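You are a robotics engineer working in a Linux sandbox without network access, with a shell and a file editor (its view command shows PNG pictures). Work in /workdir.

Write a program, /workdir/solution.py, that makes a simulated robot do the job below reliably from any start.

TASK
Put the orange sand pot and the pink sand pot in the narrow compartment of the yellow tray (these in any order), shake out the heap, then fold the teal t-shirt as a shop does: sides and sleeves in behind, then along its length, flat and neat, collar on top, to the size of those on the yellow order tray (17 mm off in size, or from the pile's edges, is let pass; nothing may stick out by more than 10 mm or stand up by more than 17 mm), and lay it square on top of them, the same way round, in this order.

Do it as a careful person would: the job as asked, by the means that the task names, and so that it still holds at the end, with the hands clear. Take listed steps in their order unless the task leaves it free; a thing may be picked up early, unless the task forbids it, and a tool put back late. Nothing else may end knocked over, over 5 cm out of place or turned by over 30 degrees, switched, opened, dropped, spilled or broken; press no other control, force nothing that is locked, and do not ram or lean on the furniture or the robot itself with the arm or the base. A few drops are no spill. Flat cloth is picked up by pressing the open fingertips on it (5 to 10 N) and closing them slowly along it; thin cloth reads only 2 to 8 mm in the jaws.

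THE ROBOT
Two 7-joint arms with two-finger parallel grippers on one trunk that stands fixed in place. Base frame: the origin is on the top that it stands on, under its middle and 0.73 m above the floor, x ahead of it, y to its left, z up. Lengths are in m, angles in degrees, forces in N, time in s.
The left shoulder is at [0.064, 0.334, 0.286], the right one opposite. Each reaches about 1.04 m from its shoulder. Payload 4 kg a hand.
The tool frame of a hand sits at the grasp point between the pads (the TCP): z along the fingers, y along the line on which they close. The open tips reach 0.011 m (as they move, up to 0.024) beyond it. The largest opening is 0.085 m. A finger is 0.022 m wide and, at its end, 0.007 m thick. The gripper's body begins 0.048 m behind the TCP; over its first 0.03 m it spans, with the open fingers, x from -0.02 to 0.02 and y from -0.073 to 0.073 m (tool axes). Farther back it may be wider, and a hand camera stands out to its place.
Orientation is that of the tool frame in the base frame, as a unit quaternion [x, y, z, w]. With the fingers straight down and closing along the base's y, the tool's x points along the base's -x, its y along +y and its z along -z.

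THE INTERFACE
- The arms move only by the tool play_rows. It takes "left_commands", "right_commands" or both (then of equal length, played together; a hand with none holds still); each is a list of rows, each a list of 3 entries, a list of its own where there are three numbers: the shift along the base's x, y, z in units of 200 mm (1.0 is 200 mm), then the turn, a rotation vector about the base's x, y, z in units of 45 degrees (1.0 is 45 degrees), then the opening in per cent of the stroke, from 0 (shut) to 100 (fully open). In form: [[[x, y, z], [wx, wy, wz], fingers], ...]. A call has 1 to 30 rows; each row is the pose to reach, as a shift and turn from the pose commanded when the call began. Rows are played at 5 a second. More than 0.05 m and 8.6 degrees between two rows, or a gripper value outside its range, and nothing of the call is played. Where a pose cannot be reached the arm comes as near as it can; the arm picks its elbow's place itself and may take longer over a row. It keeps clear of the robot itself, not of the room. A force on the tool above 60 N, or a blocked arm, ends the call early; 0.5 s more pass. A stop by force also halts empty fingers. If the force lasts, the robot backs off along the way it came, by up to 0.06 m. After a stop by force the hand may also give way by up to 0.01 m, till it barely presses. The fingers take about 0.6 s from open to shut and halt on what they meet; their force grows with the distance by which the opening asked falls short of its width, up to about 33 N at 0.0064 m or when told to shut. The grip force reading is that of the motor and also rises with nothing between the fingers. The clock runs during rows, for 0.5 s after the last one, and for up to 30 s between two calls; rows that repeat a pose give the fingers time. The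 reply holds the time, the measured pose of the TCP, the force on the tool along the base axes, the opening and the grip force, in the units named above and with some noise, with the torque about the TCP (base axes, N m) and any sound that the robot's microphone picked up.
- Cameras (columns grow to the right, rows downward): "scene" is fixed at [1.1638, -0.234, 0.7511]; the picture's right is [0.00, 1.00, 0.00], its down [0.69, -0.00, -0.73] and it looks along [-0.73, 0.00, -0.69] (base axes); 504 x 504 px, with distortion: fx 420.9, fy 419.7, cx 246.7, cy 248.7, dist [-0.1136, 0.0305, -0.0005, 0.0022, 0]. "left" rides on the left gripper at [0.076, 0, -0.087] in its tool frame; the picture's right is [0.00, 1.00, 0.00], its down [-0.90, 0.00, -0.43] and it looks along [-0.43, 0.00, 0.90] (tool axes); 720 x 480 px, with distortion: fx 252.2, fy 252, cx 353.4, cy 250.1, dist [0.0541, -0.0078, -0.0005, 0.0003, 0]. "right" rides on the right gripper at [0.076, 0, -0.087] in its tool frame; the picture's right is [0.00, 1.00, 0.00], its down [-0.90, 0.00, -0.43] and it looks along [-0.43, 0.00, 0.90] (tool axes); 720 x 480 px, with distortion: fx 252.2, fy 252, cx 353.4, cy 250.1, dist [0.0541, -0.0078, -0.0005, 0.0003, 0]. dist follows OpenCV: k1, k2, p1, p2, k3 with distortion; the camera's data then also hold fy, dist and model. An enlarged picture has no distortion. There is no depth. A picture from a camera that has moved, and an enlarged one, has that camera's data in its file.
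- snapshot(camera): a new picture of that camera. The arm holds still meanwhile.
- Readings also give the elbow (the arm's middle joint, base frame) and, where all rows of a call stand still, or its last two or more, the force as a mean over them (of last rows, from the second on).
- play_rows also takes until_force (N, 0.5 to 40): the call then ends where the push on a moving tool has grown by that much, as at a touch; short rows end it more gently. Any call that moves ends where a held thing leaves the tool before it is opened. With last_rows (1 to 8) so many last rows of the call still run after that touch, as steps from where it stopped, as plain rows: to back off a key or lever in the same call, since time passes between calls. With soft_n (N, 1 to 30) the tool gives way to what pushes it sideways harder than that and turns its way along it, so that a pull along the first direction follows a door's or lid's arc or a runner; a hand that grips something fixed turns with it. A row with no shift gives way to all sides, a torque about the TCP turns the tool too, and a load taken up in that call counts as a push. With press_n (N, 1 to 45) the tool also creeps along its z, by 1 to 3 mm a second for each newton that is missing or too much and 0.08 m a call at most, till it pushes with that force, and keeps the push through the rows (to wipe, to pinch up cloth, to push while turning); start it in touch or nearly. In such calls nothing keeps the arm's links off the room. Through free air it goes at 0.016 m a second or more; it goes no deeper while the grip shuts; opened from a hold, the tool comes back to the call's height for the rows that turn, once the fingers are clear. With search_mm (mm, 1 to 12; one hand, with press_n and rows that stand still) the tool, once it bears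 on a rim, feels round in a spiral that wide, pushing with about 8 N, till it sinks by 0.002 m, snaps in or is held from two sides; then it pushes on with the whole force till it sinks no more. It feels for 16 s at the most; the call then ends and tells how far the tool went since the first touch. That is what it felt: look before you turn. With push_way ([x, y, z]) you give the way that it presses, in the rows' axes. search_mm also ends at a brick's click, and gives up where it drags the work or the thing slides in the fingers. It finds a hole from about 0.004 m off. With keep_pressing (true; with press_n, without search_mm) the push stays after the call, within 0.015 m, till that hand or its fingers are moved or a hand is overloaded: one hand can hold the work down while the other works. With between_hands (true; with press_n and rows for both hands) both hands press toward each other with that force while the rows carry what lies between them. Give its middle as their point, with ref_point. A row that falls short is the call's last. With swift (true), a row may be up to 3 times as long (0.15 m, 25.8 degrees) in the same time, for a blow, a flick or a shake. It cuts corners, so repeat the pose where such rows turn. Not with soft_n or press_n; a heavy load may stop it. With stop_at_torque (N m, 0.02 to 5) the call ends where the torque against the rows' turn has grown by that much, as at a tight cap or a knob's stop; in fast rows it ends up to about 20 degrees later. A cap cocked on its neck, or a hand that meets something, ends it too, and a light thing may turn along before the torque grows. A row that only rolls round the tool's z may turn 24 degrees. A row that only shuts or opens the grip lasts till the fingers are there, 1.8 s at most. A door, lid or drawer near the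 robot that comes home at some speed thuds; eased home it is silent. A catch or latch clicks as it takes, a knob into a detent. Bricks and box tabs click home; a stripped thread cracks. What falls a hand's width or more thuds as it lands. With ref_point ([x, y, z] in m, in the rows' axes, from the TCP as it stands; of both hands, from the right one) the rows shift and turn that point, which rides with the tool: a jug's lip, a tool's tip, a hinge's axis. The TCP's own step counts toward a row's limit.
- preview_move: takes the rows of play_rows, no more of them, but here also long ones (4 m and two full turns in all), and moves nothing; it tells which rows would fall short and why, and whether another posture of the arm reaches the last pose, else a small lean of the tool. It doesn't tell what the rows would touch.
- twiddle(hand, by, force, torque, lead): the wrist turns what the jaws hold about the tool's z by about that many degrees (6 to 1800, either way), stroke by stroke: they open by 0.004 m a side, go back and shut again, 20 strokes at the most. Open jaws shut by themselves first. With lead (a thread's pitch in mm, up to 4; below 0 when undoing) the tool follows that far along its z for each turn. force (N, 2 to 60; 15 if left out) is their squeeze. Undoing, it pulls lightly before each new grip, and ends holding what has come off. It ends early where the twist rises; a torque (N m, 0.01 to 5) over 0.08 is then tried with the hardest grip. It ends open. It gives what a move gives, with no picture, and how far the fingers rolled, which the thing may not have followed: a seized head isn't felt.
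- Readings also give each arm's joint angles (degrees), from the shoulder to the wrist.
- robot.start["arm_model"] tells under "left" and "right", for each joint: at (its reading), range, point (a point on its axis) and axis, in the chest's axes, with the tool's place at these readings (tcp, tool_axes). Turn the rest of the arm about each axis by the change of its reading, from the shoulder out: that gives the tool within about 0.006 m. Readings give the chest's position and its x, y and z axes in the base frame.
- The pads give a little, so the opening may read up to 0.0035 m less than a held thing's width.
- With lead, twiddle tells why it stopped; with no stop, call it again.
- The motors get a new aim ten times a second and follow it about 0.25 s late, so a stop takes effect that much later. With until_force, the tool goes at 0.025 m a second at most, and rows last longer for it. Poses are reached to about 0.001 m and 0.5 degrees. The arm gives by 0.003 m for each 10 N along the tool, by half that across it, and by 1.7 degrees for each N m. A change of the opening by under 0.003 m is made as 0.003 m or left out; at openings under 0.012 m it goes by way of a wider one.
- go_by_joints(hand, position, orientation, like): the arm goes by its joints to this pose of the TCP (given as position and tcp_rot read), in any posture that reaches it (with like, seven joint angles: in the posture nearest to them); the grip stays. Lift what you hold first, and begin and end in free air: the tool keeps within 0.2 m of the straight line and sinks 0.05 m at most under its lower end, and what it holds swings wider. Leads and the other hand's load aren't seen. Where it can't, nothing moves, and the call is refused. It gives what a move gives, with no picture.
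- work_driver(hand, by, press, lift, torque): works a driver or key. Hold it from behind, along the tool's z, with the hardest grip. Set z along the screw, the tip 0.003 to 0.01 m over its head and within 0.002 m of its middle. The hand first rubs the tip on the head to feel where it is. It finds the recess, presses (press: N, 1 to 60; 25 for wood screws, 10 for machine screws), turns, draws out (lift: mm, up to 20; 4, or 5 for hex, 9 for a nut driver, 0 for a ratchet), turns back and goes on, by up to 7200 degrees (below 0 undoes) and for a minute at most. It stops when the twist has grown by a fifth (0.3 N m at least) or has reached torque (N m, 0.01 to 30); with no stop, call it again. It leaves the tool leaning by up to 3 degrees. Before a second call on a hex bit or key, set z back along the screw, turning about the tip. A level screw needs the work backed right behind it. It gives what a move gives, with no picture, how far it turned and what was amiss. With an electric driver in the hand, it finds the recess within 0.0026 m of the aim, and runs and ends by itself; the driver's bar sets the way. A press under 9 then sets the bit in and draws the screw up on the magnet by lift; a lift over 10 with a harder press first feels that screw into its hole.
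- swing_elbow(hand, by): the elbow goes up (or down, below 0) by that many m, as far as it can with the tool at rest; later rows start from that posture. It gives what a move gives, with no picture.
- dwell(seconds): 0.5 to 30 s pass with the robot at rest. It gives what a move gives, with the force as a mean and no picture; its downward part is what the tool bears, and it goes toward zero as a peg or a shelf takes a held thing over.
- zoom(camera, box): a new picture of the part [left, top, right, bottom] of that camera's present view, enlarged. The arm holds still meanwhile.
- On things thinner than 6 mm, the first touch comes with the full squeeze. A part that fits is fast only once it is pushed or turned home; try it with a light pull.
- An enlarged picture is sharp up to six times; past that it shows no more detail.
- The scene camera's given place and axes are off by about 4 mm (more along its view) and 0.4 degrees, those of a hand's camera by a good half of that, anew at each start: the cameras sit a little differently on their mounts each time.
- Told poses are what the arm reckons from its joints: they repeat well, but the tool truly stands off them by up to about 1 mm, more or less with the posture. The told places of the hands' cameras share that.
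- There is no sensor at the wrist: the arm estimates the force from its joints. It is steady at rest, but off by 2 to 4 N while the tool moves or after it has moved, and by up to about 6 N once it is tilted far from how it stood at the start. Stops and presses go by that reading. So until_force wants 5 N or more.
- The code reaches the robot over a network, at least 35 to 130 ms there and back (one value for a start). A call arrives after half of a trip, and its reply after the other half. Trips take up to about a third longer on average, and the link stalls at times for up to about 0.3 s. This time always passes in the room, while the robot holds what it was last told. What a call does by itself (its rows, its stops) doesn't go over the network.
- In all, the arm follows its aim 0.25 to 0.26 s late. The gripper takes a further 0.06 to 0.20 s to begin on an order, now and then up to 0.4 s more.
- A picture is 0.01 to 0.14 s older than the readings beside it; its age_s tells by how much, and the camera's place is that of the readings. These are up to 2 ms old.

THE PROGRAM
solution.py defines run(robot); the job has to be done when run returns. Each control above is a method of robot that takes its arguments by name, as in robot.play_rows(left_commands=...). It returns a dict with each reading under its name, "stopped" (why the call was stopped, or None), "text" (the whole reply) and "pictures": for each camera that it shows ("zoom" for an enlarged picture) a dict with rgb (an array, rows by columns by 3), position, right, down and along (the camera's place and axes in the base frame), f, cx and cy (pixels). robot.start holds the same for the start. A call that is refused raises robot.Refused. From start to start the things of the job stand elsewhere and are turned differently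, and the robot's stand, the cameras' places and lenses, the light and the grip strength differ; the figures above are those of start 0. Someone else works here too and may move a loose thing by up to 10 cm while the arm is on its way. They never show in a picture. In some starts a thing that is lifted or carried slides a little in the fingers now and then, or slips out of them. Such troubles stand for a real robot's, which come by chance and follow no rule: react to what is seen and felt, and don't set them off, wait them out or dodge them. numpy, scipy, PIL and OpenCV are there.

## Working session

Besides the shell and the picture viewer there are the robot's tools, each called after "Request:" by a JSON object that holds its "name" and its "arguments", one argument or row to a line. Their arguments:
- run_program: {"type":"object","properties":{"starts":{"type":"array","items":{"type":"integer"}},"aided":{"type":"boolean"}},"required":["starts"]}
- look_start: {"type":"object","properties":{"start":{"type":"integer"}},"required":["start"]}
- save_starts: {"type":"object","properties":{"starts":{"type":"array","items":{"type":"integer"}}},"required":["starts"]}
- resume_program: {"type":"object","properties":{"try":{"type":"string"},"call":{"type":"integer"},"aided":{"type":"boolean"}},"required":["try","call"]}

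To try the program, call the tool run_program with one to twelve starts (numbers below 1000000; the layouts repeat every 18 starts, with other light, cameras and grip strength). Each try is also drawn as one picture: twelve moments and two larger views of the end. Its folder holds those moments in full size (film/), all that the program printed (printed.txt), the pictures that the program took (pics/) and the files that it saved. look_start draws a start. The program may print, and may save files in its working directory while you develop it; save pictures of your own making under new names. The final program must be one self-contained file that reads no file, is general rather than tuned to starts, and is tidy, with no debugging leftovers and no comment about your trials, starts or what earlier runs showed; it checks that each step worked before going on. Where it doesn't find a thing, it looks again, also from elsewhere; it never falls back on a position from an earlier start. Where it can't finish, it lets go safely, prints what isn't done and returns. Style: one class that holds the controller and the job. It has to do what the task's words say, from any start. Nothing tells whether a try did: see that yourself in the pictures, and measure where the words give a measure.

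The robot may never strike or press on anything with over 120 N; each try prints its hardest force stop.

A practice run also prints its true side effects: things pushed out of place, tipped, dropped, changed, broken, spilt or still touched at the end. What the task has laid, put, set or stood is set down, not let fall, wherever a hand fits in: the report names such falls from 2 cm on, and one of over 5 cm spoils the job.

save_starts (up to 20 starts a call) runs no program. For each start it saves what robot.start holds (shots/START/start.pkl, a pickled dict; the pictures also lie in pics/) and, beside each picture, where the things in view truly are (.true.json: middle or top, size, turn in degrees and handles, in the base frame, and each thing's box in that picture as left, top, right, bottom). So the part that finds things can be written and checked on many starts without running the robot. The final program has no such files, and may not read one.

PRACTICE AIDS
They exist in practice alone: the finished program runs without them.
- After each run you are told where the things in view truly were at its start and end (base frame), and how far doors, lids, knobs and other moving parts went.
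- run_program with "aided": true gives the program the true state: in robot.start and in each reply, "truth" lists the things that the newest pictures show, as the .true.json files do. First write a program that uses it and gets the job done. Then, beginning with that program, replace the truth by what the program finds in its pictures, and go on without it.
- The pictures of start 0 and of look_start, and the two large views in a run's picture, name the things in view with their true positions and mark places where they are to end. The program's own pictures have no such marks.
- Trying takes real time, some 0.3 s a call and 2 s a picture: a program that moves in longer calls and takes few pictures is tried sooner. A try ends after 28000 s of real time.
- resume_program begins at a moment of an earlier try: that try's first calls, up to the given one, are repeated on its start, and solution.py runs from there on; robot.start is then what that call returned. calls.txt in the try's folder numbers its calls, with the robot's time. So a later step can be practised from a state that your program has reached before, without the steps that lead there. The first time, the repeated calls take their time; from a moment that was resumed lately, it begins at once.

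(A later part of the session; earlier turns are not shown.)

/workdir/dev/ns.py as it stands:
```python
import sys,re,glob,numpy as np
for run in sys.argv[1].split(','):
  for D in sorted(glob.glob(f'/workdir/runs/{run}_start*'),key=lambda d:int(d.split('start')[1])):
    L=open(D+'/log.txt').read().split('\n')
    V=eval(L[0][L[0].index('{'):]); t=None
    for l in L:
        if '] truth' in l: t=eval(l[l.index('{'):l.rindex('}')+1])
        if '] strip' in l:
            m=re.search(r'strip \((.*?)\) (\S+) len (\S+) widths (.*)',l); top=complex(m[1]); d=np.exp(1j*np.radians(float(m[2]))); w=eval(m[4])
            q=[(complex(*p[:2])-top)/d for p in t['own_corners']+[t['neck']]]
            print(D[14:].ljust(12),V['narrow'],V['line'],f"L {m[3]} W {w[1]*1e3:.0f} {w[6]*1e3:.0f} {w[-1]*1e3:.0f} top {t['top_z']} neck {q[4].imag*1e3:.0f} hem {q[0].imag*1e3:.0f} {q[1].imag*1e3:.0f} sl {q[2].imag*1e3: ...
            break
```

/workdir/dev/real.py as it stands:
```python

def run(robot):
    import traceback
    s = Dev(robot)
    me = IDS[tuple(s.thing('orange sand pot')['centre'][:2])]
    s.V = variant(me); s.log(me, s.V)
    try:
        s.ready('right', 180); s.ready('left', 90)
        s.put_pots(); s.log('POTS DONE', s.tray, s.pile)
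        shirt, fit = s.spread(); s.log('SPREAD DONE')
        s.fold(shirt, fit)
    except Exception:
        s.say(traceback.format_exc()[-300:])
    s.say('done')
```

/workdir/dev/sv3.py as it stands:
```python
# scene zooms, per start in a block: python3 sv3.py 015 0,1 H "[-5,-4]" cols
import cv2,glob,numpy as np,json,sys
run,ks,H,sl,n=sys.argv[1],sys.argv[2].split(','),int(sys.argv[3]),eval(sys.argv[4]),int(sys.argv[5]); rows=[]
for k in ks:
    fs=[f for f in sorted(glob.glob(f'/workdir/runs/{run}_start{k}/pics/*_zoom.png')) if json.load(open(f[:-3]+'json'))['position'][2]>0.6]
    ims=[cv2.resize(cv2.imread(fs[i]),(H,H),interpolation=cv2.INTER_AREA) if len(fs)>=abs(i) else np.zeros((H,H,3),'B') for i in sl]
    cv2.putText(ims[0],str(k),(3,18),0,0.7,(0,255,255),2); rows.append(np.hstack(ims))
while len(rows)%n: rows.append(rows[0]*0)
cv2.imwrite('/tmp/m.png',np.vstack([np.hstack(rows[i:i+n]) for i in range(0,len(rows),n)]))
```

Request:
{"name": "run_program", "arguments": {
  "starts": [112,113,114,115,116,117,118,119,120,121,122,123],
  "aided": true
}}

```text
start 112: the program crashed; ended at 0 s after 0 calls; force stops 0; side effects: none; picture: runs/027_start112/film.png
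truly, at the start (base frame, m): orange sand pot middle [0.518, -0.236, 0.022], turned 35.0 degrees; narrow compartment of the yellow tray top [0.741, -0.287, 0.004], turned 3.0 degrees; pink sand pot middle [0.516, -0.164, 0.022], turned -3.0 degrees; teal t-shirt middle [0.235, -0.159, 0.032], its own corners (two of the hem, then the upper outer ends) [[0.239, -0.238, 0.001], [0.23, -0.166, 0.001], [0.333, -0.11, 0.001], [0.158, -0.214, 0.001]], the middle of its top edge [0.257, -0.075, 0.005], 20% lying open; batik mat middle [0.692, 0.181, 0.024], its own corners [[0.651, 0.261, 0.001], [0.789, 0.179, 0.003], [0.74, 0.238, 0.024], [0.624, 0.122, 0.001]], 22% lying open; folded teal t-shirt middle [0.732, -0.109, 0.035], turned 4.0 degrees; folded teal t-shirt middle [0.73, -0.111, 0.014], turned 3.0 degrees; yellow order tray middle [0.733, -0.152, 0.008], turned 3.0 degrees
truly, at the end (base frame, m): orange sand pot middle [0.518, -0.236, 0.022], turned 35.0 degrees; narrow compartment of the yellow tray top [0.741, -0.287, 0.004], turned 3.0 degrees; pink sand pot middle [0.516, -0.164, 0.022], turned -3.0 degrees; teal t-shirt middle [0.235, -0.159, 0.032], its own corners (two of the hem, then the upper outer ends) [[0.239, -0.238, 0.001], [0.23, -0.166, 0.001], [0.333, -0.11, 0.001], [0.158, -0.214, 0.001]], the middle of its top edge [0.257, -0.075, 0.005], 20% lying open; batik mat middle [0.692, 0.181, 0.024], its own corners [[0.651, 0.261, 0.001], [0.789, 0.179, 0.003], [0.74, 0.238, 0.024], [0.624, 0.122, 0.001]], 22% lying open; folded teal t-shirt middle [0.732, -0.109, 0.035], turned 4.0 degrees; folded teal t-shirt middle [0.73, -0.111, 0.014], turned 3.0 degrees; yellow order tray middle [0.733, -0.152, 0.008], turned 3.0 degrees
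Traceback (most recent call last):
  File "solution.py", line 955, in run
    me = IDS[tuple(s.thing('orange sand pot')['centre'][:2])]
         ~~~^^^^^^^^^^^^^^^^^^^^^^^^^^^^^^^^^^^^^^^^^^^^^^^^^
KeyError: (0.518, -0.236)

start 113: the program ran to its end; ended at 321 s after 161 calls; force stops 0; side effects: none; picture: runs/027_start113/film.png
truly, at the start (base frame, m): orange sand pot middle [0.506, -0.22, 0.022], turned -5.0 degrees; narrow compartment of the yellow tray top [0.727, -0.294, 0.004], turned -5.0 degrees; pink sand pot middle [0.517, -0.121, 0.022], turned -5.0 degrees; teal t-shirt middle [0.235, -0.159, 0.032], its own corners (two of the hem, then the upper outer ends) [[0.239, -0.238, 0.001], [0.23, -0.166, 0.001], [0.333, -0.11, 0.001], [0.158, -0.214, 0.001]], the middle of its top edge [0.257, -0.075, 0.005], 20% lying open
truly, at the end (base frame, m): orange sand pot middle [0.772, -0.294, 0.026], turned -4.0 degrees; narrow compartment of the yellow tray top [0.727, -0.294, 0.004], turned -5.0 degrees; pink sand pot middle [0.681, -0.288, 0.026], turned -5.0 degrees; teal t-shirt middle [0.737, -0.13, 0.058], its own corners (two of the hem, then the upper outer ends) [[0.67, -0.038, 0.06], [0.802, -0.059, 0.05], [0.715, -0.087, 0.063], [0.763, -0.077, 0.061]], the middle of its top edge [0.746, -0.014, 0.047], 30% lying open; folded teal t-shirt middle [0.743, -0.117, 0.035], turned -5.0 degrees; folded teal t-shirt middle [0.742, -0.119, 0.014], turned -5.0 degrees; yellow order tray middle [0.739, -0.159, 0.008], turned -5.0 degrees; batik mat middle [0.692, 0.18, 0.024], its own corners [[0.651, 0.261, 0.001], [0.789, 0.179, 0.003], [0.74, 0.238, 0.024], [0.624, 0.122, 0.001]], 22% lying open
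done

start 114: the program ran to its end; ended at 332 s after 161 calls; force stops 0; side effects: none; picture: runs/027_start114/film.png
truly, at the start (base frame, m): orange sand pot middle [0.518, -0.224, 0.022], turned -27.0 degrees; narrow compartment of the yellow tray top [0.772, -0.28, 0.004], turned 0.0 degrees; pink sand pot middle [0.519, -0.147, 0.022], turned 0.0 degrees; teal t-shirt middle [0.235, -0.159, 0.032], its own corners (two of the hem, then the upper outer ends) [[0.239, -0.238, 0.001], [0.23, -0.166, 0.001], [0.333, -0.11, 0.001], [0.158, -0.214, 0.001]], the middle of its top edge [0.257, -0.075, 0.005], 20% lying open; batik mat middle [0.692, 0.18, 0.024], its own corners [[0.651, 0.261, 0.001], [0.789, 0.179, 0.003], [0.74, 0.238, 0.024], [0.624, 0.122, 0.001]], 22% lying open
truly, at the end (base frame, m): orange sand pot middle [0.823, -0.271, 0.026], turned -26.0 degrees; narrow compartment of the yellow tray top [0.772, -0.28, 0.004], turned 0.0 degrees; pink sand pot middle [0.73, -0.272, 0.026], turned 0.0 degrees; teal t-shirt middle [0.771, -0.12, 0.059], its own corners (two of the hem, then the upper outer ends) [[0.723, -0.015, 0.054], [0.831, -0.032, 0.052], [0.72, -0.093, 0.066], [0.798, -0.092, 0.051]], the middle of its top edge [0.764, -0.016, 0.047], 26% lying open; folded teal t-shirt middle [0.772, -0.102, 0.035], turned 0.0 degrees; folded teal t-shirt middle [0.771, -0.104, 0.014], turned -1.0 degrees; yellow order tray middle [0.772, -0.144, 0.008], turned 0.0 degrees; batik mat middle [0.692, 0.18, 0.023], its own corners [[0.651, 0.261, 0.001], [0.79, 0.179, 0.003], [0.74, 0.236, 0.024], [0.627, 0.12, 0.001]], 22% lying open
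done

start 115: the program ran to its end; ended at 430 s after 217 calls; force stops 0; side effects: order tray was pushed out of place; picture: runs/027_start115/film.png
truly, at the start (base frame, m): orange sand pot middle [0.5, -0.242, 0.022], turned 15.0 degrees; narrow compartment of the yellow tray top [0.692, -0.302, 0.004], turned 2.0 degrees; pink sand pot middle [0.51, -0.123, 0.022], turned 4.0 degrees; teal t-shirt middle [0.253, -0.165, 0.032], its own corners (two of the hem, then the upper outer ends) [[0.249, -0.086, 0.001], [0.258, -0.158, 0.001], [0.155, -0.214, 0.001], [0.33, -0.11, 0.001]], the middle of its top edge [0.231, -0.249, 0.005], 20% lying open; folded teal t-shirt middle [0.685, -0.124, 0.035], turned 3.0 degrees; batik mat middle [0.692, 0.18, 0.024], its own corners [[0.651, 0.261, 0.001], [0.789, 0.179, 0.003], [0.74, 0.238, 0.024], [0.624, 0.122, 0.001]], 22% lying open; folded teal t-shirt middle [0.684, -0.126, 0.014], turned 2.0 degrees; yellow order tray middle [0.686, -0.167, 0.008], turned 2.0 degrees
truly, at the end (base frame, m): orange sand pot middle [0.829, -0.268, 0.026], turned 23.0 degrees; narrow compartment of the yellow tray top [0.783, -0.278, 0.004], turned 15.0 degrees; pink sand pot middle [0.736, -0.292, 0.026], turned 6.0 degrees; teal t-shirt middle [0.742, -0.133, 0.058], its own corners (two of the hem, then the upper outer ends) [[0.639, -0.059, 0.05], [0.78, -0.035, 0.05], [0.7, -0.093, 0.057], [0.737, -0.098, 0.051]], the middle of its top edge [0.708, -0.038, 0.047], 27% lying open; folded teal t-shirt middle [0.736, -0.107, 0.035], turned 16.0 degrees; folded teal t-shirt middle [0.735, -0.109, 0.014], turned 15.0 degrees; yellow order tray middle [0.747, -0.147, 0.008], turned 15.0 degrees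; batik mat middle [0.692, 0.18, 0.024], its own corners [[0.651, 0.261, 0.001], [0.789, 0.179, 0.003], [0.74, 0.238, 0.024], [0.624, 0.121, 0.001]], 22% lying open
done

start 116: the program ran to its end; ended at 327 s after 161 calls; force stops 0; side effects: none; picture: runs/027_start116/film.png
truly, at the start (base frame, m): orange sand pot middle [0.523, -0.281, 0.022], turned 10.0 degrees; narrow compartment of the yellow tray top [0.753, -0.312, 0.004], turned 3.0 degrees; pink sand pot middle [0.522, -0.173, 0.022], turned 0.0 degrees; teal t-shirt middle [0.253, -0.165, 0.032], its own corners (two of the hem, then the upper outer ends) [[0.249, -0.086, 0.001], [0.258, -0.158, 0.001], [0.155, -0.214, 0.001], [0.33, -0.11, 0.001]], the middle of its top edge [0.231, -0.249, 0.005], 20% lying open; batik mat middle [0.692, 0.18, 0.024], its own corners [[0.651, 0.261, 0.001], [0.789, 0.179, 0.003], [0.74, 0.238, 0.024], [0.624, 0.122, 0.001]], 22% lying open
truly, at the end (base frame, m): orange sand pot middle [0.802, -0.303, 0.026], turned 13.0 degrees; narrow compartment of the yellow tray top [0.753, -0.312, 0.004], turned 3.0 degrees; pink sand pot middle [0.711, -0.308, 0.026], turned 0.0 degrees; teal t-shirt middle [0.741, -0.142, 0.058], its own corners (two of the hem, then the upper outer ends) [[0.672, -0.053, 0.065], [0.831, -0.031, 0.056], [0.691, -0.1, 0.065], [0.758, -0.112, 0.059]], the middle of its top edge [0.716, -0.038, 0.047], 28% lying open; folded teal t-shirt middle [0.744, -0.135, 0.035], turned 4.0 degrees; folded teal t-shirt middle [0.742, -0.136, 0.014], turned 3.0 degrees; yellow order tray middle [0.745, -0.177, 0.008], turned 3.0 degrees; batik mat middle [0.692, 0.18, 0.023], its own corners [[0.651, 0.261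, 0.001], [0.79, 0.179, 0.003], [0.74, 0.237, 0.024], [0.625, 0.121, 0.001]], 22% lying open
done

start 117: the program ran to its end; ended at 358 s after 176 calls; force stops 0; side effects: none; picture: runs/027_start117/film.png
truly, at the start (base frame, m): orange sand pot middle [0.502, -0.249, 0.022], turned -30.0 degrees; narrow compartment of the yellow tray top [0.688, -0.276, 0.004], turned -8.0 degrees; pink sand pot middle [0.516, -0.137, 0.022], turned 5.0 degrees; teal t-shirt middle [0.253, -0.165, 0.032], its own corners (two of the hem, then the upper outer ends) [[0.249, -0.086, 0.001], [0.258, -0.158, 0.001], [0.155, -0.214, 0.001], [0.33, -0.11, 0.001]], the middle of its top edge [0.231, -0.249, 0.005], 20% lying open; folded teal t-shirt middle [0.715, -0.1, 0.035], turned -8.0 degrees; folded teal t-shirt middle [0.713, -0.101, 0.014], turned -9.0 degrees
truly, at the end (base frame, m): orange sand pot middle [0.735, -0.276, 0.026], turned -30.0 degrees; narrow compartment of the yellow tray top [0.688, -0.276, 0.004], turned -8.0 degrees; pink sand pot middle [0.645, -0.264, 0.026], turned 5.0 degrees; teal t-shirt middle [0.707, -0.118, 0.059], its own corners (two of the hem, then the upper outer ends) [[0.7, -0.016, 0.05], [0.795, -0.009, 0.056], [0.657, -0.104, 0.065], [0.759, -0.072, 0.056]], the middle of its top edge [0.713, -0.012, 0.047], 27% lying open; folded teal t-shirt middle [0.715, -0.1, 0.035], turned -8.0 degrees; folded teal t-shirt middle [0.713, -0.101, 0.014], turned -9.0 degrees; yellow order tray middle [0.708, -0.142, 0.008], turned -8.0 degrees; batik mat middle [0.692, 0.18, 0.024], its own corners [[0.651, 0.261, 0.001], [0.79, 0.179, 0.003], [0.74, 0.237, 0.024], [0.624, 0.121, 0.001]], 22% lying open
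done

start 118: the program ran to its end; ended at 314 s after 161 calls; force stops 0; side effects: none; picture: runs/027_start118/film.png
truly, at the start (base frame, m): orange sand pot middle [0.504, -0.277, 0.022], turned 10.0 degrees; narrow compartment of the yellow tray top [0.739, -0.291, 0.004], turned 5.0 degrees; pink sand pot middle [0.515, -0.171, 0.022], turned 4.0 degrees; teal t-shirt middle [0.253, -0.165, 0.032], its own corners (two of the hem, then the upper outer ends) [[0.249, -0.086, 0.001], [0.258, -0.158, 0.001], [0.155, -0.214, 0.001], [0.33, -0.11, 0.001]], the middle of its top edge [0.231, -0.249, 0.005], 20% lying open; folded teal t-shirt middle [0.724, -0.114, 0.035], turned 5.0 degrees
truly, at the end (base frame, m): orange sand pot middle [0.786, -0.281, 0.026], turned 20.0 degrees; narrow compartment of the yellow tray top [0.739, -0.291, 0.004], turned 5.0 degrees; pink sand pot middle [0.695, -0.288, 0.026], turned 5.0 degrees; teal t-shirt middle [0.725, -0.124, 0.058], its own corners (two of the hem, then the upper outer ends) [[0.687, -0.03, 0.053], [0.797, -0.038, 0.047], [0.704, -0.05, 0.055], [0.753, -0.096, 0.051]], the middle of its top edge [0.698, -0.014, 0.047], 29% lying open; folded teal t-shirt middle [0.724, -0.114, 0.035], turned 5.0 degrees; folded teal t-shirt middle [0.723, -0.116, 0.014], turned 5.0 degrees; yellow order tray middle [0.727, -0.156, 0.008], turned 5.0 degrees; batik mat middle [0.693, 0.18, 0.023], its own corners [[0.651, 0.261, 0.001], [0.79, 0.179, 0.003], [0.739, 0.234, 0.025], [0.625, 0.121, 0.001]], 22% lying open
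done

start 119: the program ran to its end; ended at 325 s after 160 calls; force stops 0; side effects: none; picture: runs/027_start119/film.png
truly, at the start (base frame, m): orange sand pot middle [0.512, -0.262, 0.022], turned 16.0 degrees; narrow compartment of the yellow tray top [0.709, -0.304, 0.004], turned -6.0 degrees; pink sand pot middle [0.516, -0.125, 0.022], turned 26.0 degrees; teal t-shirt middle [0.235, -0.159, 0.032], its own corners (two of the hem, then the upper outer ends) [[0.239, -0.238, 0.001], [0.23, -0.166, 0.001], [0.333, -0.11, 0.001], [0.158, -0.214, 0.001]], the middle of its top edge [0.257, -0.075, 0.005], 20% lying open; batik mat middle [0.692, 0.18, 0.024], its own corners [[0.651, 0.261, 0.001], [0.789, 0.179, 0.003], [0.74, 0.238, 0.024], [0.624, 0.122, 0.001]], 22% lying open; folded teal t-shirt middle [0.729, -0.127, 0.035], turned -6.0 degrees; folded teal t-shirt middle [0.728, -0.129, 0.014], turned -7.0 degrees; yellow order tray middle [0.724, -0.169, 0.008], turned -6.0 degrees
truly, at the end (base frame, m): orange sand pot middle [0.749, -0.306, 0.026], turned 17.0 degrees; narrow compartment of the yellow tray top [0.709, -0.304, 0.004], turned -6.0 degrees; pink sand pot middle [0.66, -0.295, 0.026], turned 26.0 degrees; teal t-shirt middle [0.724, -0.145, 0.058], its own corners (two of the hem, then the upper outer ends) [[0.678, -0.05, 0.049], [0.798, -0.039, 0.055], [0.667, -0.108, 0.061], [0.718, -0.107, 0.053]], the middle of its top edge [0.726, -0.036, 0.047], 27% lying open; folded teal t-shirt middle [0.729, -0.127, 0.035], turned -6.0 degrees; folded teal t-shirt middle [0.728, -0.129, 0.014], turned -7.0 degrees; yellow order tray middle [0.724, -0.169, 0.008], turned -6.0 degrees; batik mat middle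 [0.692, 0.18, 0.023], its own corners [[0.651, 0.261, 0.001], [0.79, 0.179, 0.003], [0.74, 0.237, 0.023], [0.626, 0.12, 0.001]], 22% lying open
done

start 120: the program ran to its end; ended at 328 s after 169 calls; force stops 0; side effects: none; picture: runs/027_start120/film.png
truly, at the start (base frame, m): orange sand pot middle [0.513, -0.247, 0.022], turned 13.0 degrees; narrow compartment of the yellow tray top [0.725, -0.295, 0.004], turned 8.0 degrees; pink sand pot middle [0.512, -0.142, 0.022], turned -8.0 degrees; teal t-shirt middle [0.253, -0.165, 0.032], its own corners (two of the hem, then the upper outer ends) [[0.249, -0.086, 0.001], [0.258, -0.158, 0.001], [0.155, -0.214, 0.001], [0.33, -0.11, 0.001]], the middle of its top edge [0.231, -0.249, 0.005], 20% lying open; folded teal t-shirt middle [0.701, -0.118, 0.035], turned 8.0 degrees; folded teal t-shirt middle [0.7, -0.12, 0.014], turned 8.0 degrees
truly, at the end (base frame, m): orange sand pot middle [0.773, -0.286, 0.026], turned 48.0 degrees; narrow compartment of the yellow tray top [0.725, -0.295, 0.004], turned 8.0 degrees; pink sand pot middle [0.683, -0.297, 0.026], turned -7.0 degrees; teal t-shirt middle [0.7, -0.144, 0.057], its own corners (two of the hem, then the upper outer ends) [[0.656, -0.076, 0.049], [0.743, -0.055, 0.049], [0.65, -0.086, 0.058], [0.688, -0.082, 0.047]], the middle of its top edge [0.676, -0.028, 0.047], 31% lying open; folded teal t-shirt middle [0.701, -0.118, 0.035], turned 8.0 degrees; folded teal t-shirt middle [0.7, -0.12, 0.014], turned 8.0 degrees; yellow order tray middle [0.706, -0.16, 0.008], turned 8.0 degrees; batik mat middle [0.692, 0.18, 0.023], its own corners [[0.651, 0.261, 0.001], [0.79, 0.179, 0.003], [0.739, 0.235, 0.024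], [0.625, 0.121, 0.001]], 22% lying open
done

start 121: the program ran to its end; ended at 326 s after 161 calls; force stops 0; side effects: none; picture: runs/027_start121/film.png
truly, at the start (base frame, m): orange sand pot middle [0.496, -0.266, 0.022], turned -11.0 degrees; narrow compartment of the yellow tray top [0.725, -0.285, 0.004], turned -9.0 degrees; pink sand pot middle [0.516, -0.116, 0.022], turned 11.0 degrees; teal t-shirt middle [0.253, -0.165, 0.032], its own corners (two of the hem, then the upper outer ends) [[0.249, -0.086, 0.001], [0.258, -0.158, 0.001], [0.155, -0.214, 0.001], [0.33, -0.11, 0.001]], the middle of its top edge [0.231, -0.249, 0.005], 20% lying open; batik mat middle [0.692, 0.18, 0.024], its own corners [[0.651, 0.261, 0.001], [0.789, 0.179, 0.003], [0.74, 0.238, 0.024], [0.624, 0.122, 0.001]], 22% lying open
truly, at the end (base frame, m): orange sand pot middle [0.771, -0.289, 0.026], turned -11.0 degrees; narrow compartment of the yellow tray top [0.725, -0.285, 0.004], turned -9.0 degrees; pink sand pot middle [0.682, -0.273, 0.026], turned 15.0 degrees; teal t-shirt middle [0.757, -0.13, 0.058], its own corners (two of the hem, then the upper outer ends) [[0.731, -0.018, 0.047], [0.855, -0.058, 0.051], [0.824, -0.085, 0.059], [0.794, -0.101, 0.05]], the middle of its top edge [0.764, -0.021, 0.048], 29% lying open; folded teal t-shirt middle [0.754, -0.109, 0.035], turned -9.0 degrees; folded teal t-shirt middle [0.752, -0.111, 0.014], turned -9.0 degrees; yellow order tray middle [0.746, -0.151, 0.008], turned -9.0 degrees; batik mat middle [0.692, 0.18, 0.023], its own corners [[0.651, 0.261, 0.001], [0.79, 0.179, 0.003], [0.739, 0.235, 0.025], [0.625, 0.121, 0.001]], 22% lying open
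done

start 122: the program ran to its end; ended at 372 s after 175 calls; force stops 0; side effects: none; picture: runs/027_start122/film.png
truly, at the start (base frame, m): orange sand pot middle [0.5, -0.237, 0.022], turned 21.0 degrees; narrow compartment of the yellow tray top [0.719, -0.291, 0.004], turned -5.0 degrees; pink sand pot middle [0.511, -0.142, 0.022], turned 5.0 degrees; teal t-shirt middle [0.235, -0.159, 0.032], its own corners (two of the hem, then the upper outer ends) [[0.239, -0.238, 0.001], [0.23, -0.166, 0.001], [0.333, -0.11, 0.001], [0.158, -0.214, 0.001]], the middle of its top edge [0.257, -0.075, 0.005], 20% lying open
truly, at the end (base frame, m): orange sand pot middle [0.761, -0.291, 0.026], turned 23.0 degrees; narrow compartment of the yellow tray top [0.719, -0.291, 0.004], turned -5.0 degrees; pink sand pot middle [0.671, -0.282, 0.026], turned 5.0 degrees; teal t-shirt middle [0.734, -0.129, 0.058], its own corners (two of the hem, then the upper outer ends) [[0.695, -0.031, 0.05], [0.826, -0.051, 0.052], [0.756, -0.056, 0.057], [0.768, -0.083, 0.051]], the middle of its top edge [0.725, -0.014, 0.047], 30% lying open; folded teal t-shirt middle [0.736, -0.114, 0.035], turned -5.0 degrees; folded teal t-shirt middle [0.734, -0.116, 0.014], turned -6.0 degrees; yellow order tray middle [0.731, -0.156, 0.008], turned -5.0 degrees; batik mat middle [0.692, 0.18, 0.024], its own corners [[0.651, 0.261, 0.001], [0.79, 0.179, 0.003], [0.74, 0.237, 0.024], [0.624, 0.122, 0.001]], 22% lying open
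done

start 123: the program crashed; ended at 0 s after 0 calls; force stops 0; side effects: none; picture: runs/027_start123/film.png
truly, at the start (base frame, m): orange sand pot middle [0.496, -0.275, 0.022], turned -19.0 degrees; narrow compartment of the yellow tray top [0.684, -0.295, 0.004], turned -12.0 degrees; pink sand pot middle [0.512, -0.142, 0.022], turned 1.0 degrees; teal t-shirt middle [0.253, -0.165, 0.032], its own corners (two of the hem, then the upper outer ends) [[0.249, -0.086, 0.001], [0.258, -0.158, 0.001], [0.155, -0.214, 0.001], [0.33, -0.11, 0.001]], the middle of its top edge [0.231, -0.249, 0.005], 20% lying open; folded teal t-shirt middle [0.723, -0.121, 0.035], turned -12.0 degrees
truly, at the end (base frame, m): orange sand pot middle [0.496, -0.275, 0.022], turned -19.0 degrees; narrow compartment of the yellow tray top [0.684, -0.295, 0.004], turned -12.0 degrees; pink sand pot middle [0.512, -0.142, 0.022], turned 1.0 degrees; teal t-shirt middle [0.253, -0.165, 0.032], its own corners (two of the hem, then the upper outer ends) [[0.249, -0.086, 0.001], [0.258, -0.158, 0.001], [0.155, -0.214, 0.001], [0.33, -0.11, 0.001]], the middle of its top edge [0.231, -0.249, 0.005], 20% lying open; folded teal t-shirt middle [0.723, -0.121, 0.035], turned -12.0 degrees
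Traceback (most recent call last):
  File "solution.py", line 955, in run
    me = IDS[tuple(s.thing('orange sand pot')['centre'][:2])]
         ~~~^^^^^^^^^^^^^^^^^^^^^^^^^^^^^^^^^^^^^^^^^^^^^^^^^
KeyError: (0.496, -0.275)
```

```bash
cd /workdir/dev; sed -i "s/me = IDS\[tuple(s.thing('orange sand pot')\['centre'\]\[:2\])\]/me = IDS[min(IDS, key=lambda k: np.hypot(*(np.array(k) - s.thing('orange sand pot')['centre'][:2])))]/" real.py; K=113,114,115,116,117,118,119,120,121,122; python3 po.py 025 100 0 >/dev/null;  python3 po.py 027 $K 0 | cut -c1-250; echo; python3 po.py 027 $K 2; cp /tmp/m.png /tmp/a.png; python3 ns.py 027; grep -n "SHORT\|slipped\|POTS\|SPREAD\|PILE DONE\|pinch\|] pass" ../runs/027_start115/log.txt | cut -c1-250
```

```text
113 (17, 8) 0.025 0.052 far [91 93 97 99 99 95] near [ 81  86  96 101 103  93] ends -119 116 neck (104,-1) hem (74,74) (63,-59) corners (-102,-88) (100,-83) (80,106) (-109,73) 0.09
114 (17, 13) 0.025 0.052 far [89 83 86 86 85 81] near [77 79 84 88 90 80] ends -119 113 neck (84,8) hem (85,50) (70,-53) corners (-98,-79) (101,-67) (80,91) (-113,69) 0.09
115 (17, 3) 0.05 0.052 far [90 93 95 97 93 87] near [ 79  88  98  99 102  81] ends -130 104 neck (76,10) hem (70,80) (60,-59) corners (-108,-82) (88,-88) (59,105) (-125,77) 0.093
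116 (17, 8) 0.05 0.052 far [ 86  90  96 100 100  96] near [82 83 89 92 94 94] ends -112 118 neck (94,19) hem (86,65) (99,-90) corners (-96,-80) (99,-90) (94,94) (-107,83) 0.085
117 (17, 13) 0.05 0.052 far [81 83 85 84 81 79] near [79 79 85 88 89 77] ends -122 107 neck (86,4) hem (81,16) (102,-66) corners (99,-77) (76,93) (-111,79) (-104,-78) 0.087
118 (17, 3) 0.025 0.046 far [ 83  90 100 106 108 104] near [86 84 89 91 91 91] ends -110 117 neck (102,14) hem (86,24) (68,-75) corners (-97,-82) (84,-101) (94,95) (-99,89) 0.085
119 (17, 8) 0.025 0.046 far [86 87 88 87 87 83] near [73 77 85 89 84 74] ends -118 112 neck (93,5) hem (71,51) (97,-65) corners (-95,-84) (105,-81) (83,77) (-116,72) 0.086
120 (17, 13) 0.025 0.046 far [90 93 95 98 99 94] near [ 84  90 102 107 108  82] ends -135 116 neck (98,9) hem (49,37) (61,-50) corners (-105,-87) (101,-78) (69,114) (-114,90) 0.09
121 (17, 3) 0.05 0.046 far [ 87  99 113 116 114  89] near [84 85 89 91 89 79] ends -119 104 neck (92,-6) hem (89,30) (66,-90) corners (69,-108) (85,79) (-114,80) (-111,-81) 0.09
122 (17, 8) 0.05 0.046 far [ 93  92  96 103 109  91] near [87 86 93 94 93 91] ends -118 115 neck (102,17) hem (81,39) (76,-86) corners (83,-110) (90,95) (-107,83) (-107,-96) 0.085

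113 (17, 8) 0.025 0.052 far [84 86 92 94 94 88] near [ 91  98 104 106 105  95] ends -121 114 neck (105,5) hem (74,78) (65,-55) corners (96,-78) (85,107) (-112,85) (-107,-83) 0.076
114 (17, 13) 0.025 0.052 far [85 81 83 83 83 80] near [82 85 89 92 91 85] ends -121 113 neck (86,12) hem (87,53) (70,-55) corners (-105,-79) (98,-68) (87,90) (-107,82) 0.078
115 (17, 3) 0.05 0.052 far [81 90 92 96 94 80] near [ 85  90 101 103 105  82] ends -130 103 neck (77,11) hem (75,83) (61,-59) corners (-109,-75) (84,-90) (59,111) (-127,82) 0.081
116 (17, 8) 0.05 0.052 far [86 91 96 99 98 96] near [ 89  92  98 101 100  98] ends -115 117 neck (97,25) hem (85,70) (97,-90) corners (-100,-80) (97,-90) (92,100) (-112,89) 0.076
117 (17, 13) 0.05 0.052 far [81 82 82 82 81 76] near [ 87  90  97 100 101  76] ends -125 105 neck (85,16) hem (79,29) (100,-64) corners (97,-76) (72,106) (-116,86) (-109,-80) 0.077
118 (17, 3) 0.025 0.046 far [ 82  90  97 102 104  97] near [91 91 97 98 98 98] ends -114 116 neck (101,20) hem (86,32) (69,-77) corners (-102,-83) (84,-98) (91,103) (-103,95) 0.077
119 (17, 8) 0.025 0.046 far [85 86 86 86 84 80] near [79 81 91 94 87 73] ends -122 109 neck (91,9) hem (72,55) (97,-63) corners (-98,-88) (101,-77) (80,85) (-120,75) 0.078
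120 (17, 13) 0.025 0.046 far [85 90 93 93 91 84] near [ 92 100 107 107 109  86] ends -136 113 neck (97,17) hem (52,43) (61,-46) corners (-109,-82) (98,-68) (74,116) (-123,95) 0.075
121 (17, 3) 0.05 0.046 far [ 86  98 114 116 114  83] near [89 92 96 99 97 81] ends -125 103 neck (89,4) hem (87,37) (67,-92) corners (56,-117) (82,92) (-110,90) (-118,-84) 0.084
122 (17, 8) 0.05 0.046 far [ 92  91  94 105 109  81] near [ 93  96 100 100 100  98] ends -120 113 neck (101,18) hem (81,46) (74,-86) corners (70,-116) (88,103) (-112,88) (-111,-95) 0.079
37:[60.3 86s] !! SHORT stopped in row 1 (right hand): the force on the tool changed by as much as was asked; the commanded pose now lies on the row's line, as far along as the tool got {'right': {'z': np.float64(0.014)}} t: 60.3 left_position: [0.4, 
65:[91.8 133s] POTS DONE namespace(at=np.complex128(0.7501717629740243-0.14845731815330507j), way=np.complex128(-0.2653623000063185+0.9641487695007649j), size=(0.3634669145824846+0.23248420480757237j), near=np.float64(0.5904865112304687), narrow=np.c
71:[98.8 141s] pinch {'left': (0.16-0.217j)} ()
76:[115.0 253s] !! SHORT stopped in row 5 (left hand): the held thing left the tool; the commanded pose is now the measured one {'left': {'at': np.complex128(0.37-0.25j), 'z': np.float64(0.53)}} t: 115.0 left_position: [0.2266, -0.1456, 0.2027] left_
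78:[115.0 253s] slipped the cloth slipped or caught on the way
86:[126.9 276s] pinch {'left': (0.156-0.216j)} ()
95:[150.6 453s] pinch {'right': (0.433-0.102j)} ()
116:[177.3 668s] pass hem
117:[177.3 668s] pass shoulders
118:[177.3 668s] pinch {'right': (0.491-0.123j), 'left': (0.297+0.193j)} ()
143:[217.7 879s] pass hem
144:[217.7 879s] pinch {'left': (0.519+0.152j), 'right': (0.527-0.126j)} ()
167:[249.4 983s] pass shoulders
168:[249.4 983s] pinch {'left': (0.232+0.09j), 'right': (0.235-0.145j)} ()
192:[290.3 1137s] SPREAD DONE
193:[290.3 1137s] pinch {'left': (0.175+0.078j), 'right': (0.549+0.063j)} ()
223:[341.6 1307s] pinch {'right': (0.431+0.001j)} (0.004, 85)
229:[351.6 1352s] pinch {'left': (0.353-0.001j)} (0.004, 85)
250:[372.8 1521s] PILE DONETraceback (most recent call last):
  File "/workdir/dev/ns.py", line 5, in <module>
    V=eval(L[0][L[0].index('{'):]); t=None
                ~~~~~~~~~~^^^^^
ValueError: substring not found
```

View /tmp/a.png

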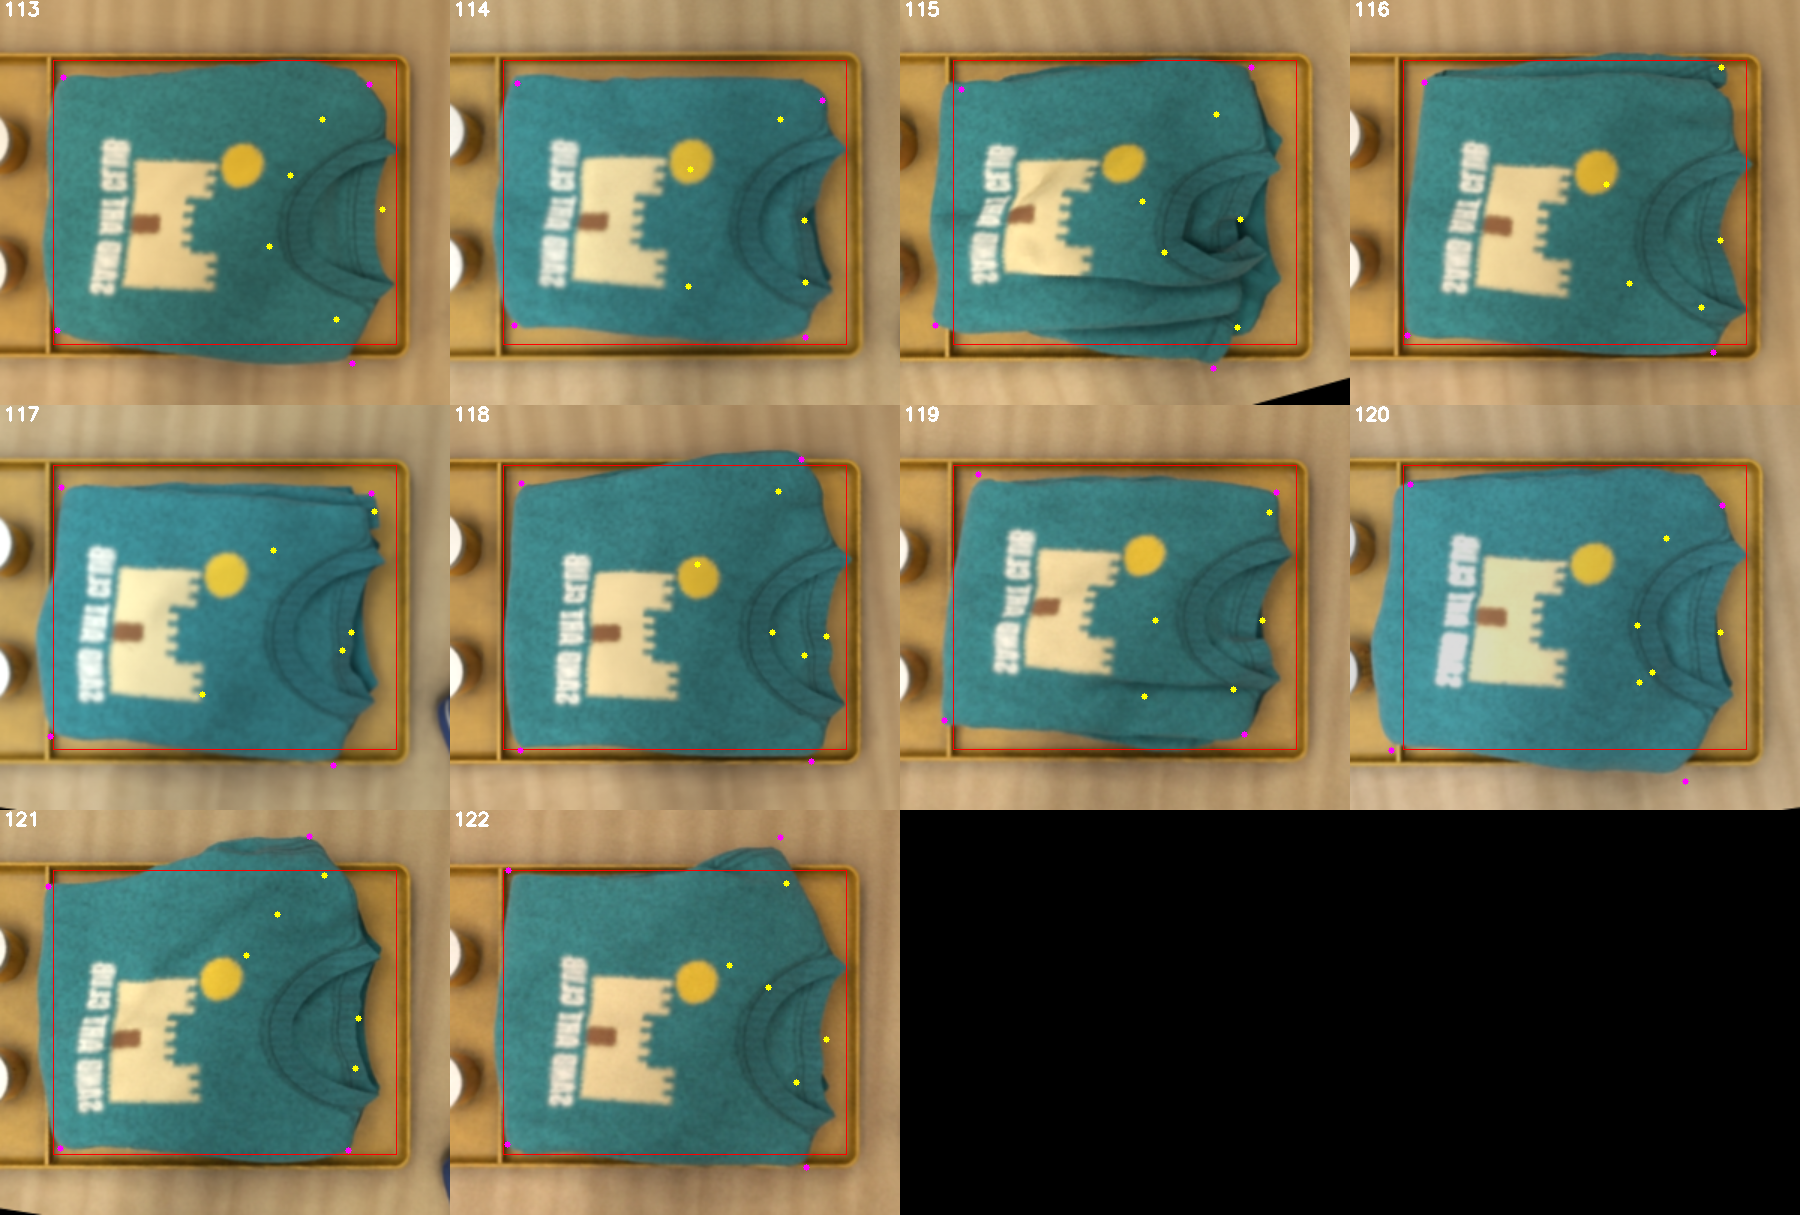

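View /workdir/runs/027_start115/film.png

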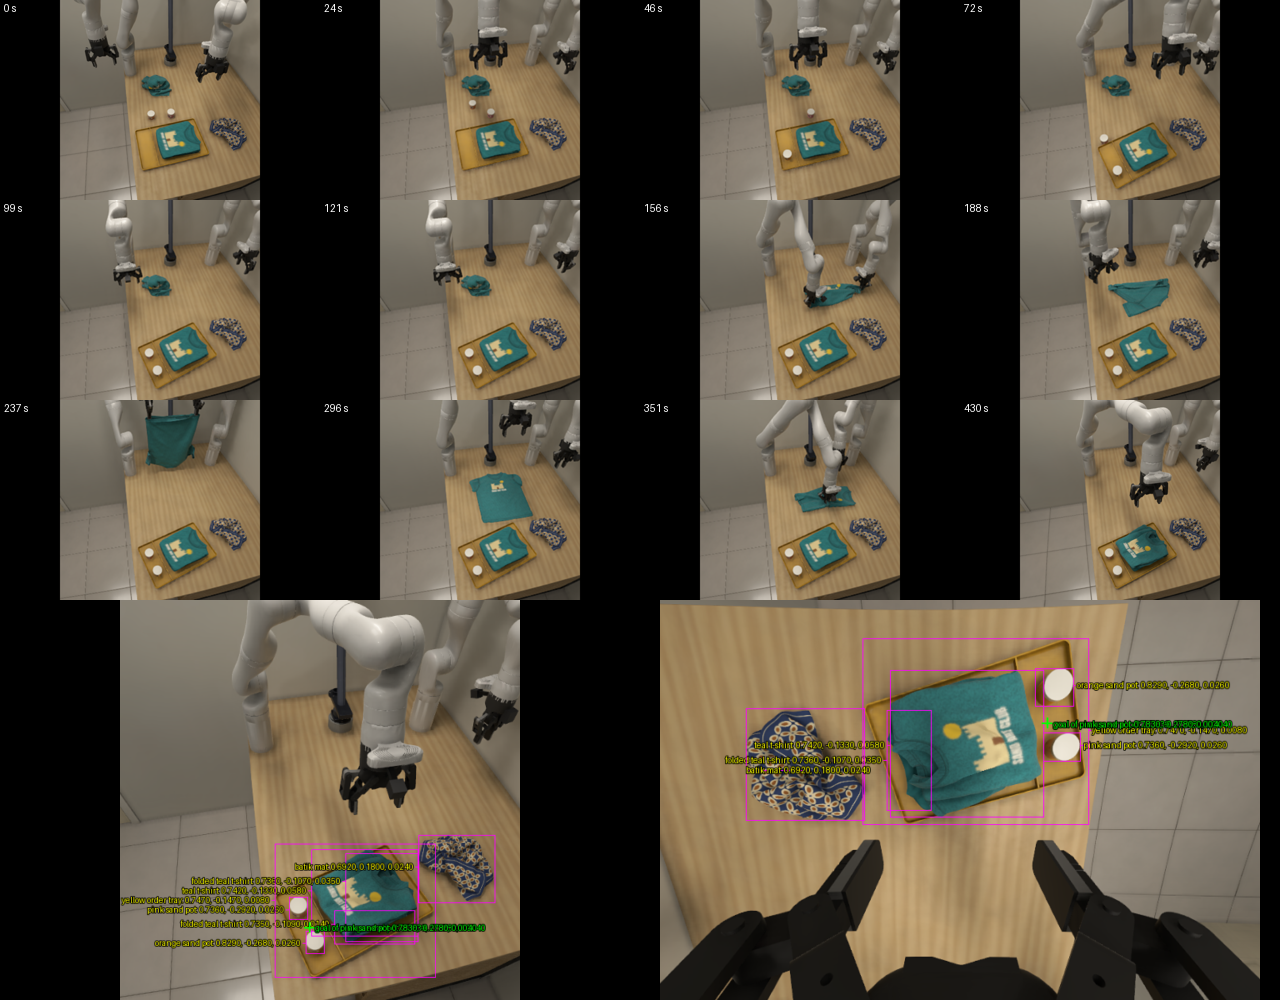

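```bash
cd /workdir/dev; sed -n 8,48p ../runs/027_start115/log.txt | grep -v truth | cut -c1-125; grep "60.3" ../runs/027_start115/log.txt | head -1 | cut -c1-600; sed -i "s/    L=open(D+'\/log.txt').read().split('\\\\n')/&\n    if len(L)<3: continue/" ns.py; python3 ns.py 027; grep -c "held thing left\|slipped" ../runs/0*/log.txt | grep -v ":0"
```

```text
[20.1 25s]      move r (0.499,-0.243,0.1202) yaw 93 lean (0,0) gap 0.076 F [0.3, 0.3, -0.9] q [23, 29, 17, 101, -10, 51, -89]
[21.0 26s]      move l (0.400,0.340,0.2000) yaw 90 lean (-0,-0) gap 0.0851 F [0.3, 0.2, -0.1] q [1, 10, 3, 112, -1, 58, 93] e
[24.0 29s]      move r (0.549,-0.167,0.4004) yaw 180 lean (10,-0) gap 0.0851 F [-0.6, 0.5, -1.5] q [21, 21, 0, 60, 4, 90, -20
[27.4 34s]      move r (0.426,-0.222,0.1203) yaw 92 lean (0,0) gap 0.0764 F [0.1, -0.4, -0.8] q [27, 22, 14, 113, -8, 45, -96
[28.8 37s]      move r (0.421,-0.221,0.0554) yaw 92 lean (0,-0) gap 0.0764 F [-0.4, 0.8, 0.4] q [26, 30, 13, 118, -11, 34, -9
[31.4 41s]      move r (0.421,-0.221,0.0111) yaw 92 lean (-0,0) gap 0.0764 F [0.4, 0.4, 0.0] q [24, 35, 10, 120, -13, 26, -91
[33.4 45s]      move r (0.421,-0.221,0.0116) yaw 93 lean (0,0) gap 0.0433 F [0.5, 0.3, 0.5] q [24, 35, 10, 120, -13, 26, -91]
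[35.4 47s]      move r (0.534,-0.311,0.0359) yaw 93 lean (-0,-0) gap 0.0433 F [0.1, -0.5, -0.7] q [10, 40, 11, 100, -11, 42, 
[37.6 50s]      move r (0.740,-0.302,0.0351) yaw 93 lean (-0,0) gap 0.0433 F [-0.1, 0.1, -2.3] q [6, 65, 11, 43, -11, 73, -85
[39.1 53s]      move r (0.740,-0.303,0.0155) yaw 93 lean (0,0) gap 0.0433 F [0.5, -0.1, 0.4] q [6, 66, 11, 44, -11, 70, -85] 
[40.1 54s]      move r (0.740,-0.303,0.0156) yaw 93 lean (0,0) gap 0.0619 F [0.5, -0.1, 1.1] q [6, 66, 11, 44, -11, 70, -85] 
[41.5 56s]      move r (0.740,-0.303,0.1202) yaw 93 lean (0,0) gap 0.0616 F [-0.1, 0.4, -0.9] q [5, 61, 12, 36, -11, 83, -86]
[42.3 57s]      move l (0.400,0.340,0.1999) yaw 90 lean (0,0) gap 0.0851 F [1.1, 0.4, 0.2] q [1, 10, 3, 112, 0, 58, 92] el [0
[45.5 60s]      move r (0.548,-0.168,0.4010) yaw 180 lean (10,0) gap 0.0832 F [1.1, 0.4, -1.0] q [17, 21, -5, 60, 6, 90, -22]
[49.0 66s]      move r (0.513,-0.124,0.1191) yaw 92 lean (-0,-0) gap 0.0764 F [0.3, 0.7, -0.2] q [31, 35, 11, 90, -8, 56, -10
[50.4 69s]      move r (0.508,-0.124,0.0561) yaw 92 lean (-0,-0) gap 0.0764 F [0.1, 0.1, -0.6] q [30, 40, 9, 95, -8, 46, -105
[53.0 73s]      move r (0.509,-0.124,0.0103) yaw 92 lean (0,-0) gap 0.0764 F [0.0, 0.9, 1.1] q [30, 44, 8, 97, -9, 40, -105] 
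[54.9 77s]      move r (0.509,-0.124,0.0112) yaw 92 lean (0,-0) gap 0.0437 F [0.0, 0.8, 0.9] q [30, 44, 8, 97, -9, 40, -105] 
[57.3 80s]      move r (0.533,-0.311,0.0360) yaw 92 lean (0,0) gap 0.0437 F [-0.2, -0.4, -1.5] q [6, 40, 6, 100, -6, 40, -84]
[58.7 83s]      move r (0.649,-0.306,0.0352) yaw 92 lean (-0,0) gap 0.0437 F [-2.8, -0.5, -0.9] q [6, 52, 8, 72, -7, 56, -85]
[60.3 86s] !! SHORT stopped in row 1 (right hand): the force on the tool changed by as much as was asked; the commanded pose 
[60.3 86s]      move r (0.651,-0.306,0.0284) yaw 92 lean (0,0) gap 0.0437 F [0.2, -0.7, -0.4] q [6, 52, 8, 73, -7, 55, -85] e
[61.5 87s]      move r (0.650,-0.306,0.0283) yaw 92 lean (-0,0) gap 0.0612 F [0.3, -0.2, -0.1] q [6, 52, 8, 73, -7, 56, -85] 
[62.7 88s]      move r (0.650,-0.306,0.1210) yaw 92 lean (-0,0) gap 0.0612 F [0.6, 1.1, -0.1] q [6, 46, 9, 68, -7, 67, -85] e
[63.5 89s]      move l (0.400,0.340,0.1998) yaw 90 lean (0,0) gap 0.0851 F [1.2, 0.5, 0.2] q [1, 10, 3, 112, 0, 58, 92] el [0
[66.8 92s]      move r (0.548,-0.168,0.4003) yaw 180 lean (10,0) gap 0.0851 F [1.2, -0.4, 0.2] q [14, 21, -11, 60, 8, 90, -23
[67.8 95s]      move l (0.400,0.340,0.2000) yaw 90 lean (-0,-0) gap 0.0851 F [0.9, 0.2, 0.7] q [1, 10, 3, 112, -1, 58, 93] el
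[69.0 97s]      move r (0.509,-0.201,0.3996) yaw 180 lean (10,0) gap 0.0851 F [1.0, 0.1, 0.6] q [10, 14, -10, 70, 6, 87, -20]
[70.0 99s]      move l (0.400,0.340,0.2000) yaw 90 lean (-0,0) gap 0.0851 F [0.8, 0.3, 1.0] q [1, 10, 3, 112, 0, 58, 92] el [
[72.0 101s]      move r (0.630,-0.019,0.4004) yaw 180 lean (16,3) gap 0.0851 F [0.6, 1.1, -0.4] q [29, 40, -9, 29, 13, 97, -3
[60.3 86s] !! SHORT stopped in row 1 (right hand): the force on the tool changed by as much as was asked; the commanded pose now lies on the row's line, as far along as the tool got {'right': {'z': np.float64(0.014)}} t: 60.3 left_position: [0.4, 0.3402, 0.2237] left_tcp_rot: [0.708, -0.706, 0.001, -0.003] left_wrist_force: [1.1, 0.5, 0.2] left_ft_torque: [-0.01, 0.1, -0.07] left_finger_gap: 0.0851 left_grasp_force: 0.0 left_joint angles: [1.0, 9.8, 3.2, 112.3, -0.4, 57.6, 92.3] left_elbow: [0.1319, 0.3341, 0.700
027_start113 (0.052, 0.064) (0.011, 0.009) L 0.44 W 180 172 178 top 0.032 neck 10 hem -51 52 sl -33 55
027_start114 (0.052, 0.064) (0.011, 0.009) L 0.441 W 168 166 184 top 0.03 neck -8 hem -46 44 sl -44 70
027_start115 (0.052, 0.064) (0.011, 0.009) L 0.44 W 176 174 158 top 0.025 neck 9 hem -44 34 sl -51 52
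027_start116 (0.052, 0.064) (0.011, 0.009) L 0.441 W 176 176 172 top 0.025 neck -5 hem -52 69 sl -54 60
027_start117 (0.052, 0.064) (0.011, 0.009) L 0.437 W 166 166 160 top 0.025 neck 8 hem -29 44 sl -49 68
027_start118 (0.046, 0.055) (0.014, 0.012) L 0.439 W 176 182 172 top 0.025 neck -13 hem -46 74 sl -45 65
027_start119 (0.046, 0.055) (0.014, 0.012) L 0.435 W 174 172 170 top 0.023 neck 10 hem -44 60 sl -55 65
027_start120 (0.046, 0.055) (0.014, 0.012) L 0.435 W 186 180 174 top 0.026 neck 8 hem -51 56 sl -54 34
027_start121 (0.046, 0.055) (0.014, 0.012) L 0.442 W 176 174 166 top 0.026 neck 3 hem -48 55 sl 3 72
027_start122 (0.046, 0.055) (0.014, 0.012) L 0.434 W 180 182 194 top 0.041 neck -6 hem -65 60 sl -27 64
../runs/012_start3/log.txt:3
../runs/016_start0/log.txt:1
../runs/018_start7/log.txt:1
../runs/019_start1/log.txt:1
../runs/019_start11/log.txt:1
../runs/019_start14/log.txt:3
../runs/019_start16/log.txt:1
../runs/019_start3/log.txt:1
../runs/019_start5/log.txt:1
../runs/027_start115/log.txt:2
```

```bash
cd /workdir/dev; python3 sv3.py 025 104,107,111,105 420 "[0]" 4; cp /tmp/m.png /tmp/a.png; python3 sv3.py 027 113,114,121,122 420 "[0]" 4; cp /tmp/m.png /tmp/b.png; python3 - <<'E'
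import cv2,glob,numpy as np
rows=[]
for run,ks in (('025',(104,107,111,105)),('027',(113,114,121,122))):
    r=[]
    for k in ks:
        fs=sorted(glob.glob(f'/workdir/runs/{run}_start{k}/v*.png'))
        a=cv2.imread(fs[-5]); b=cv2.imread(fs[-4])
        r.append(np.vstack([cv2.resize(a,(420,332)),cv2.resize(b[80:220,50:330],(420,210))]))
    rows.append(np.hstack(r))
cv2.imwrite('/tmp/m.png',np.vstack([rows[0],cv2.imread('/tmp/a.png')[60:360],rows[1],cv2.imread('/tmp/b.png')[60:360]]))
E
```

```text
(no output)
```

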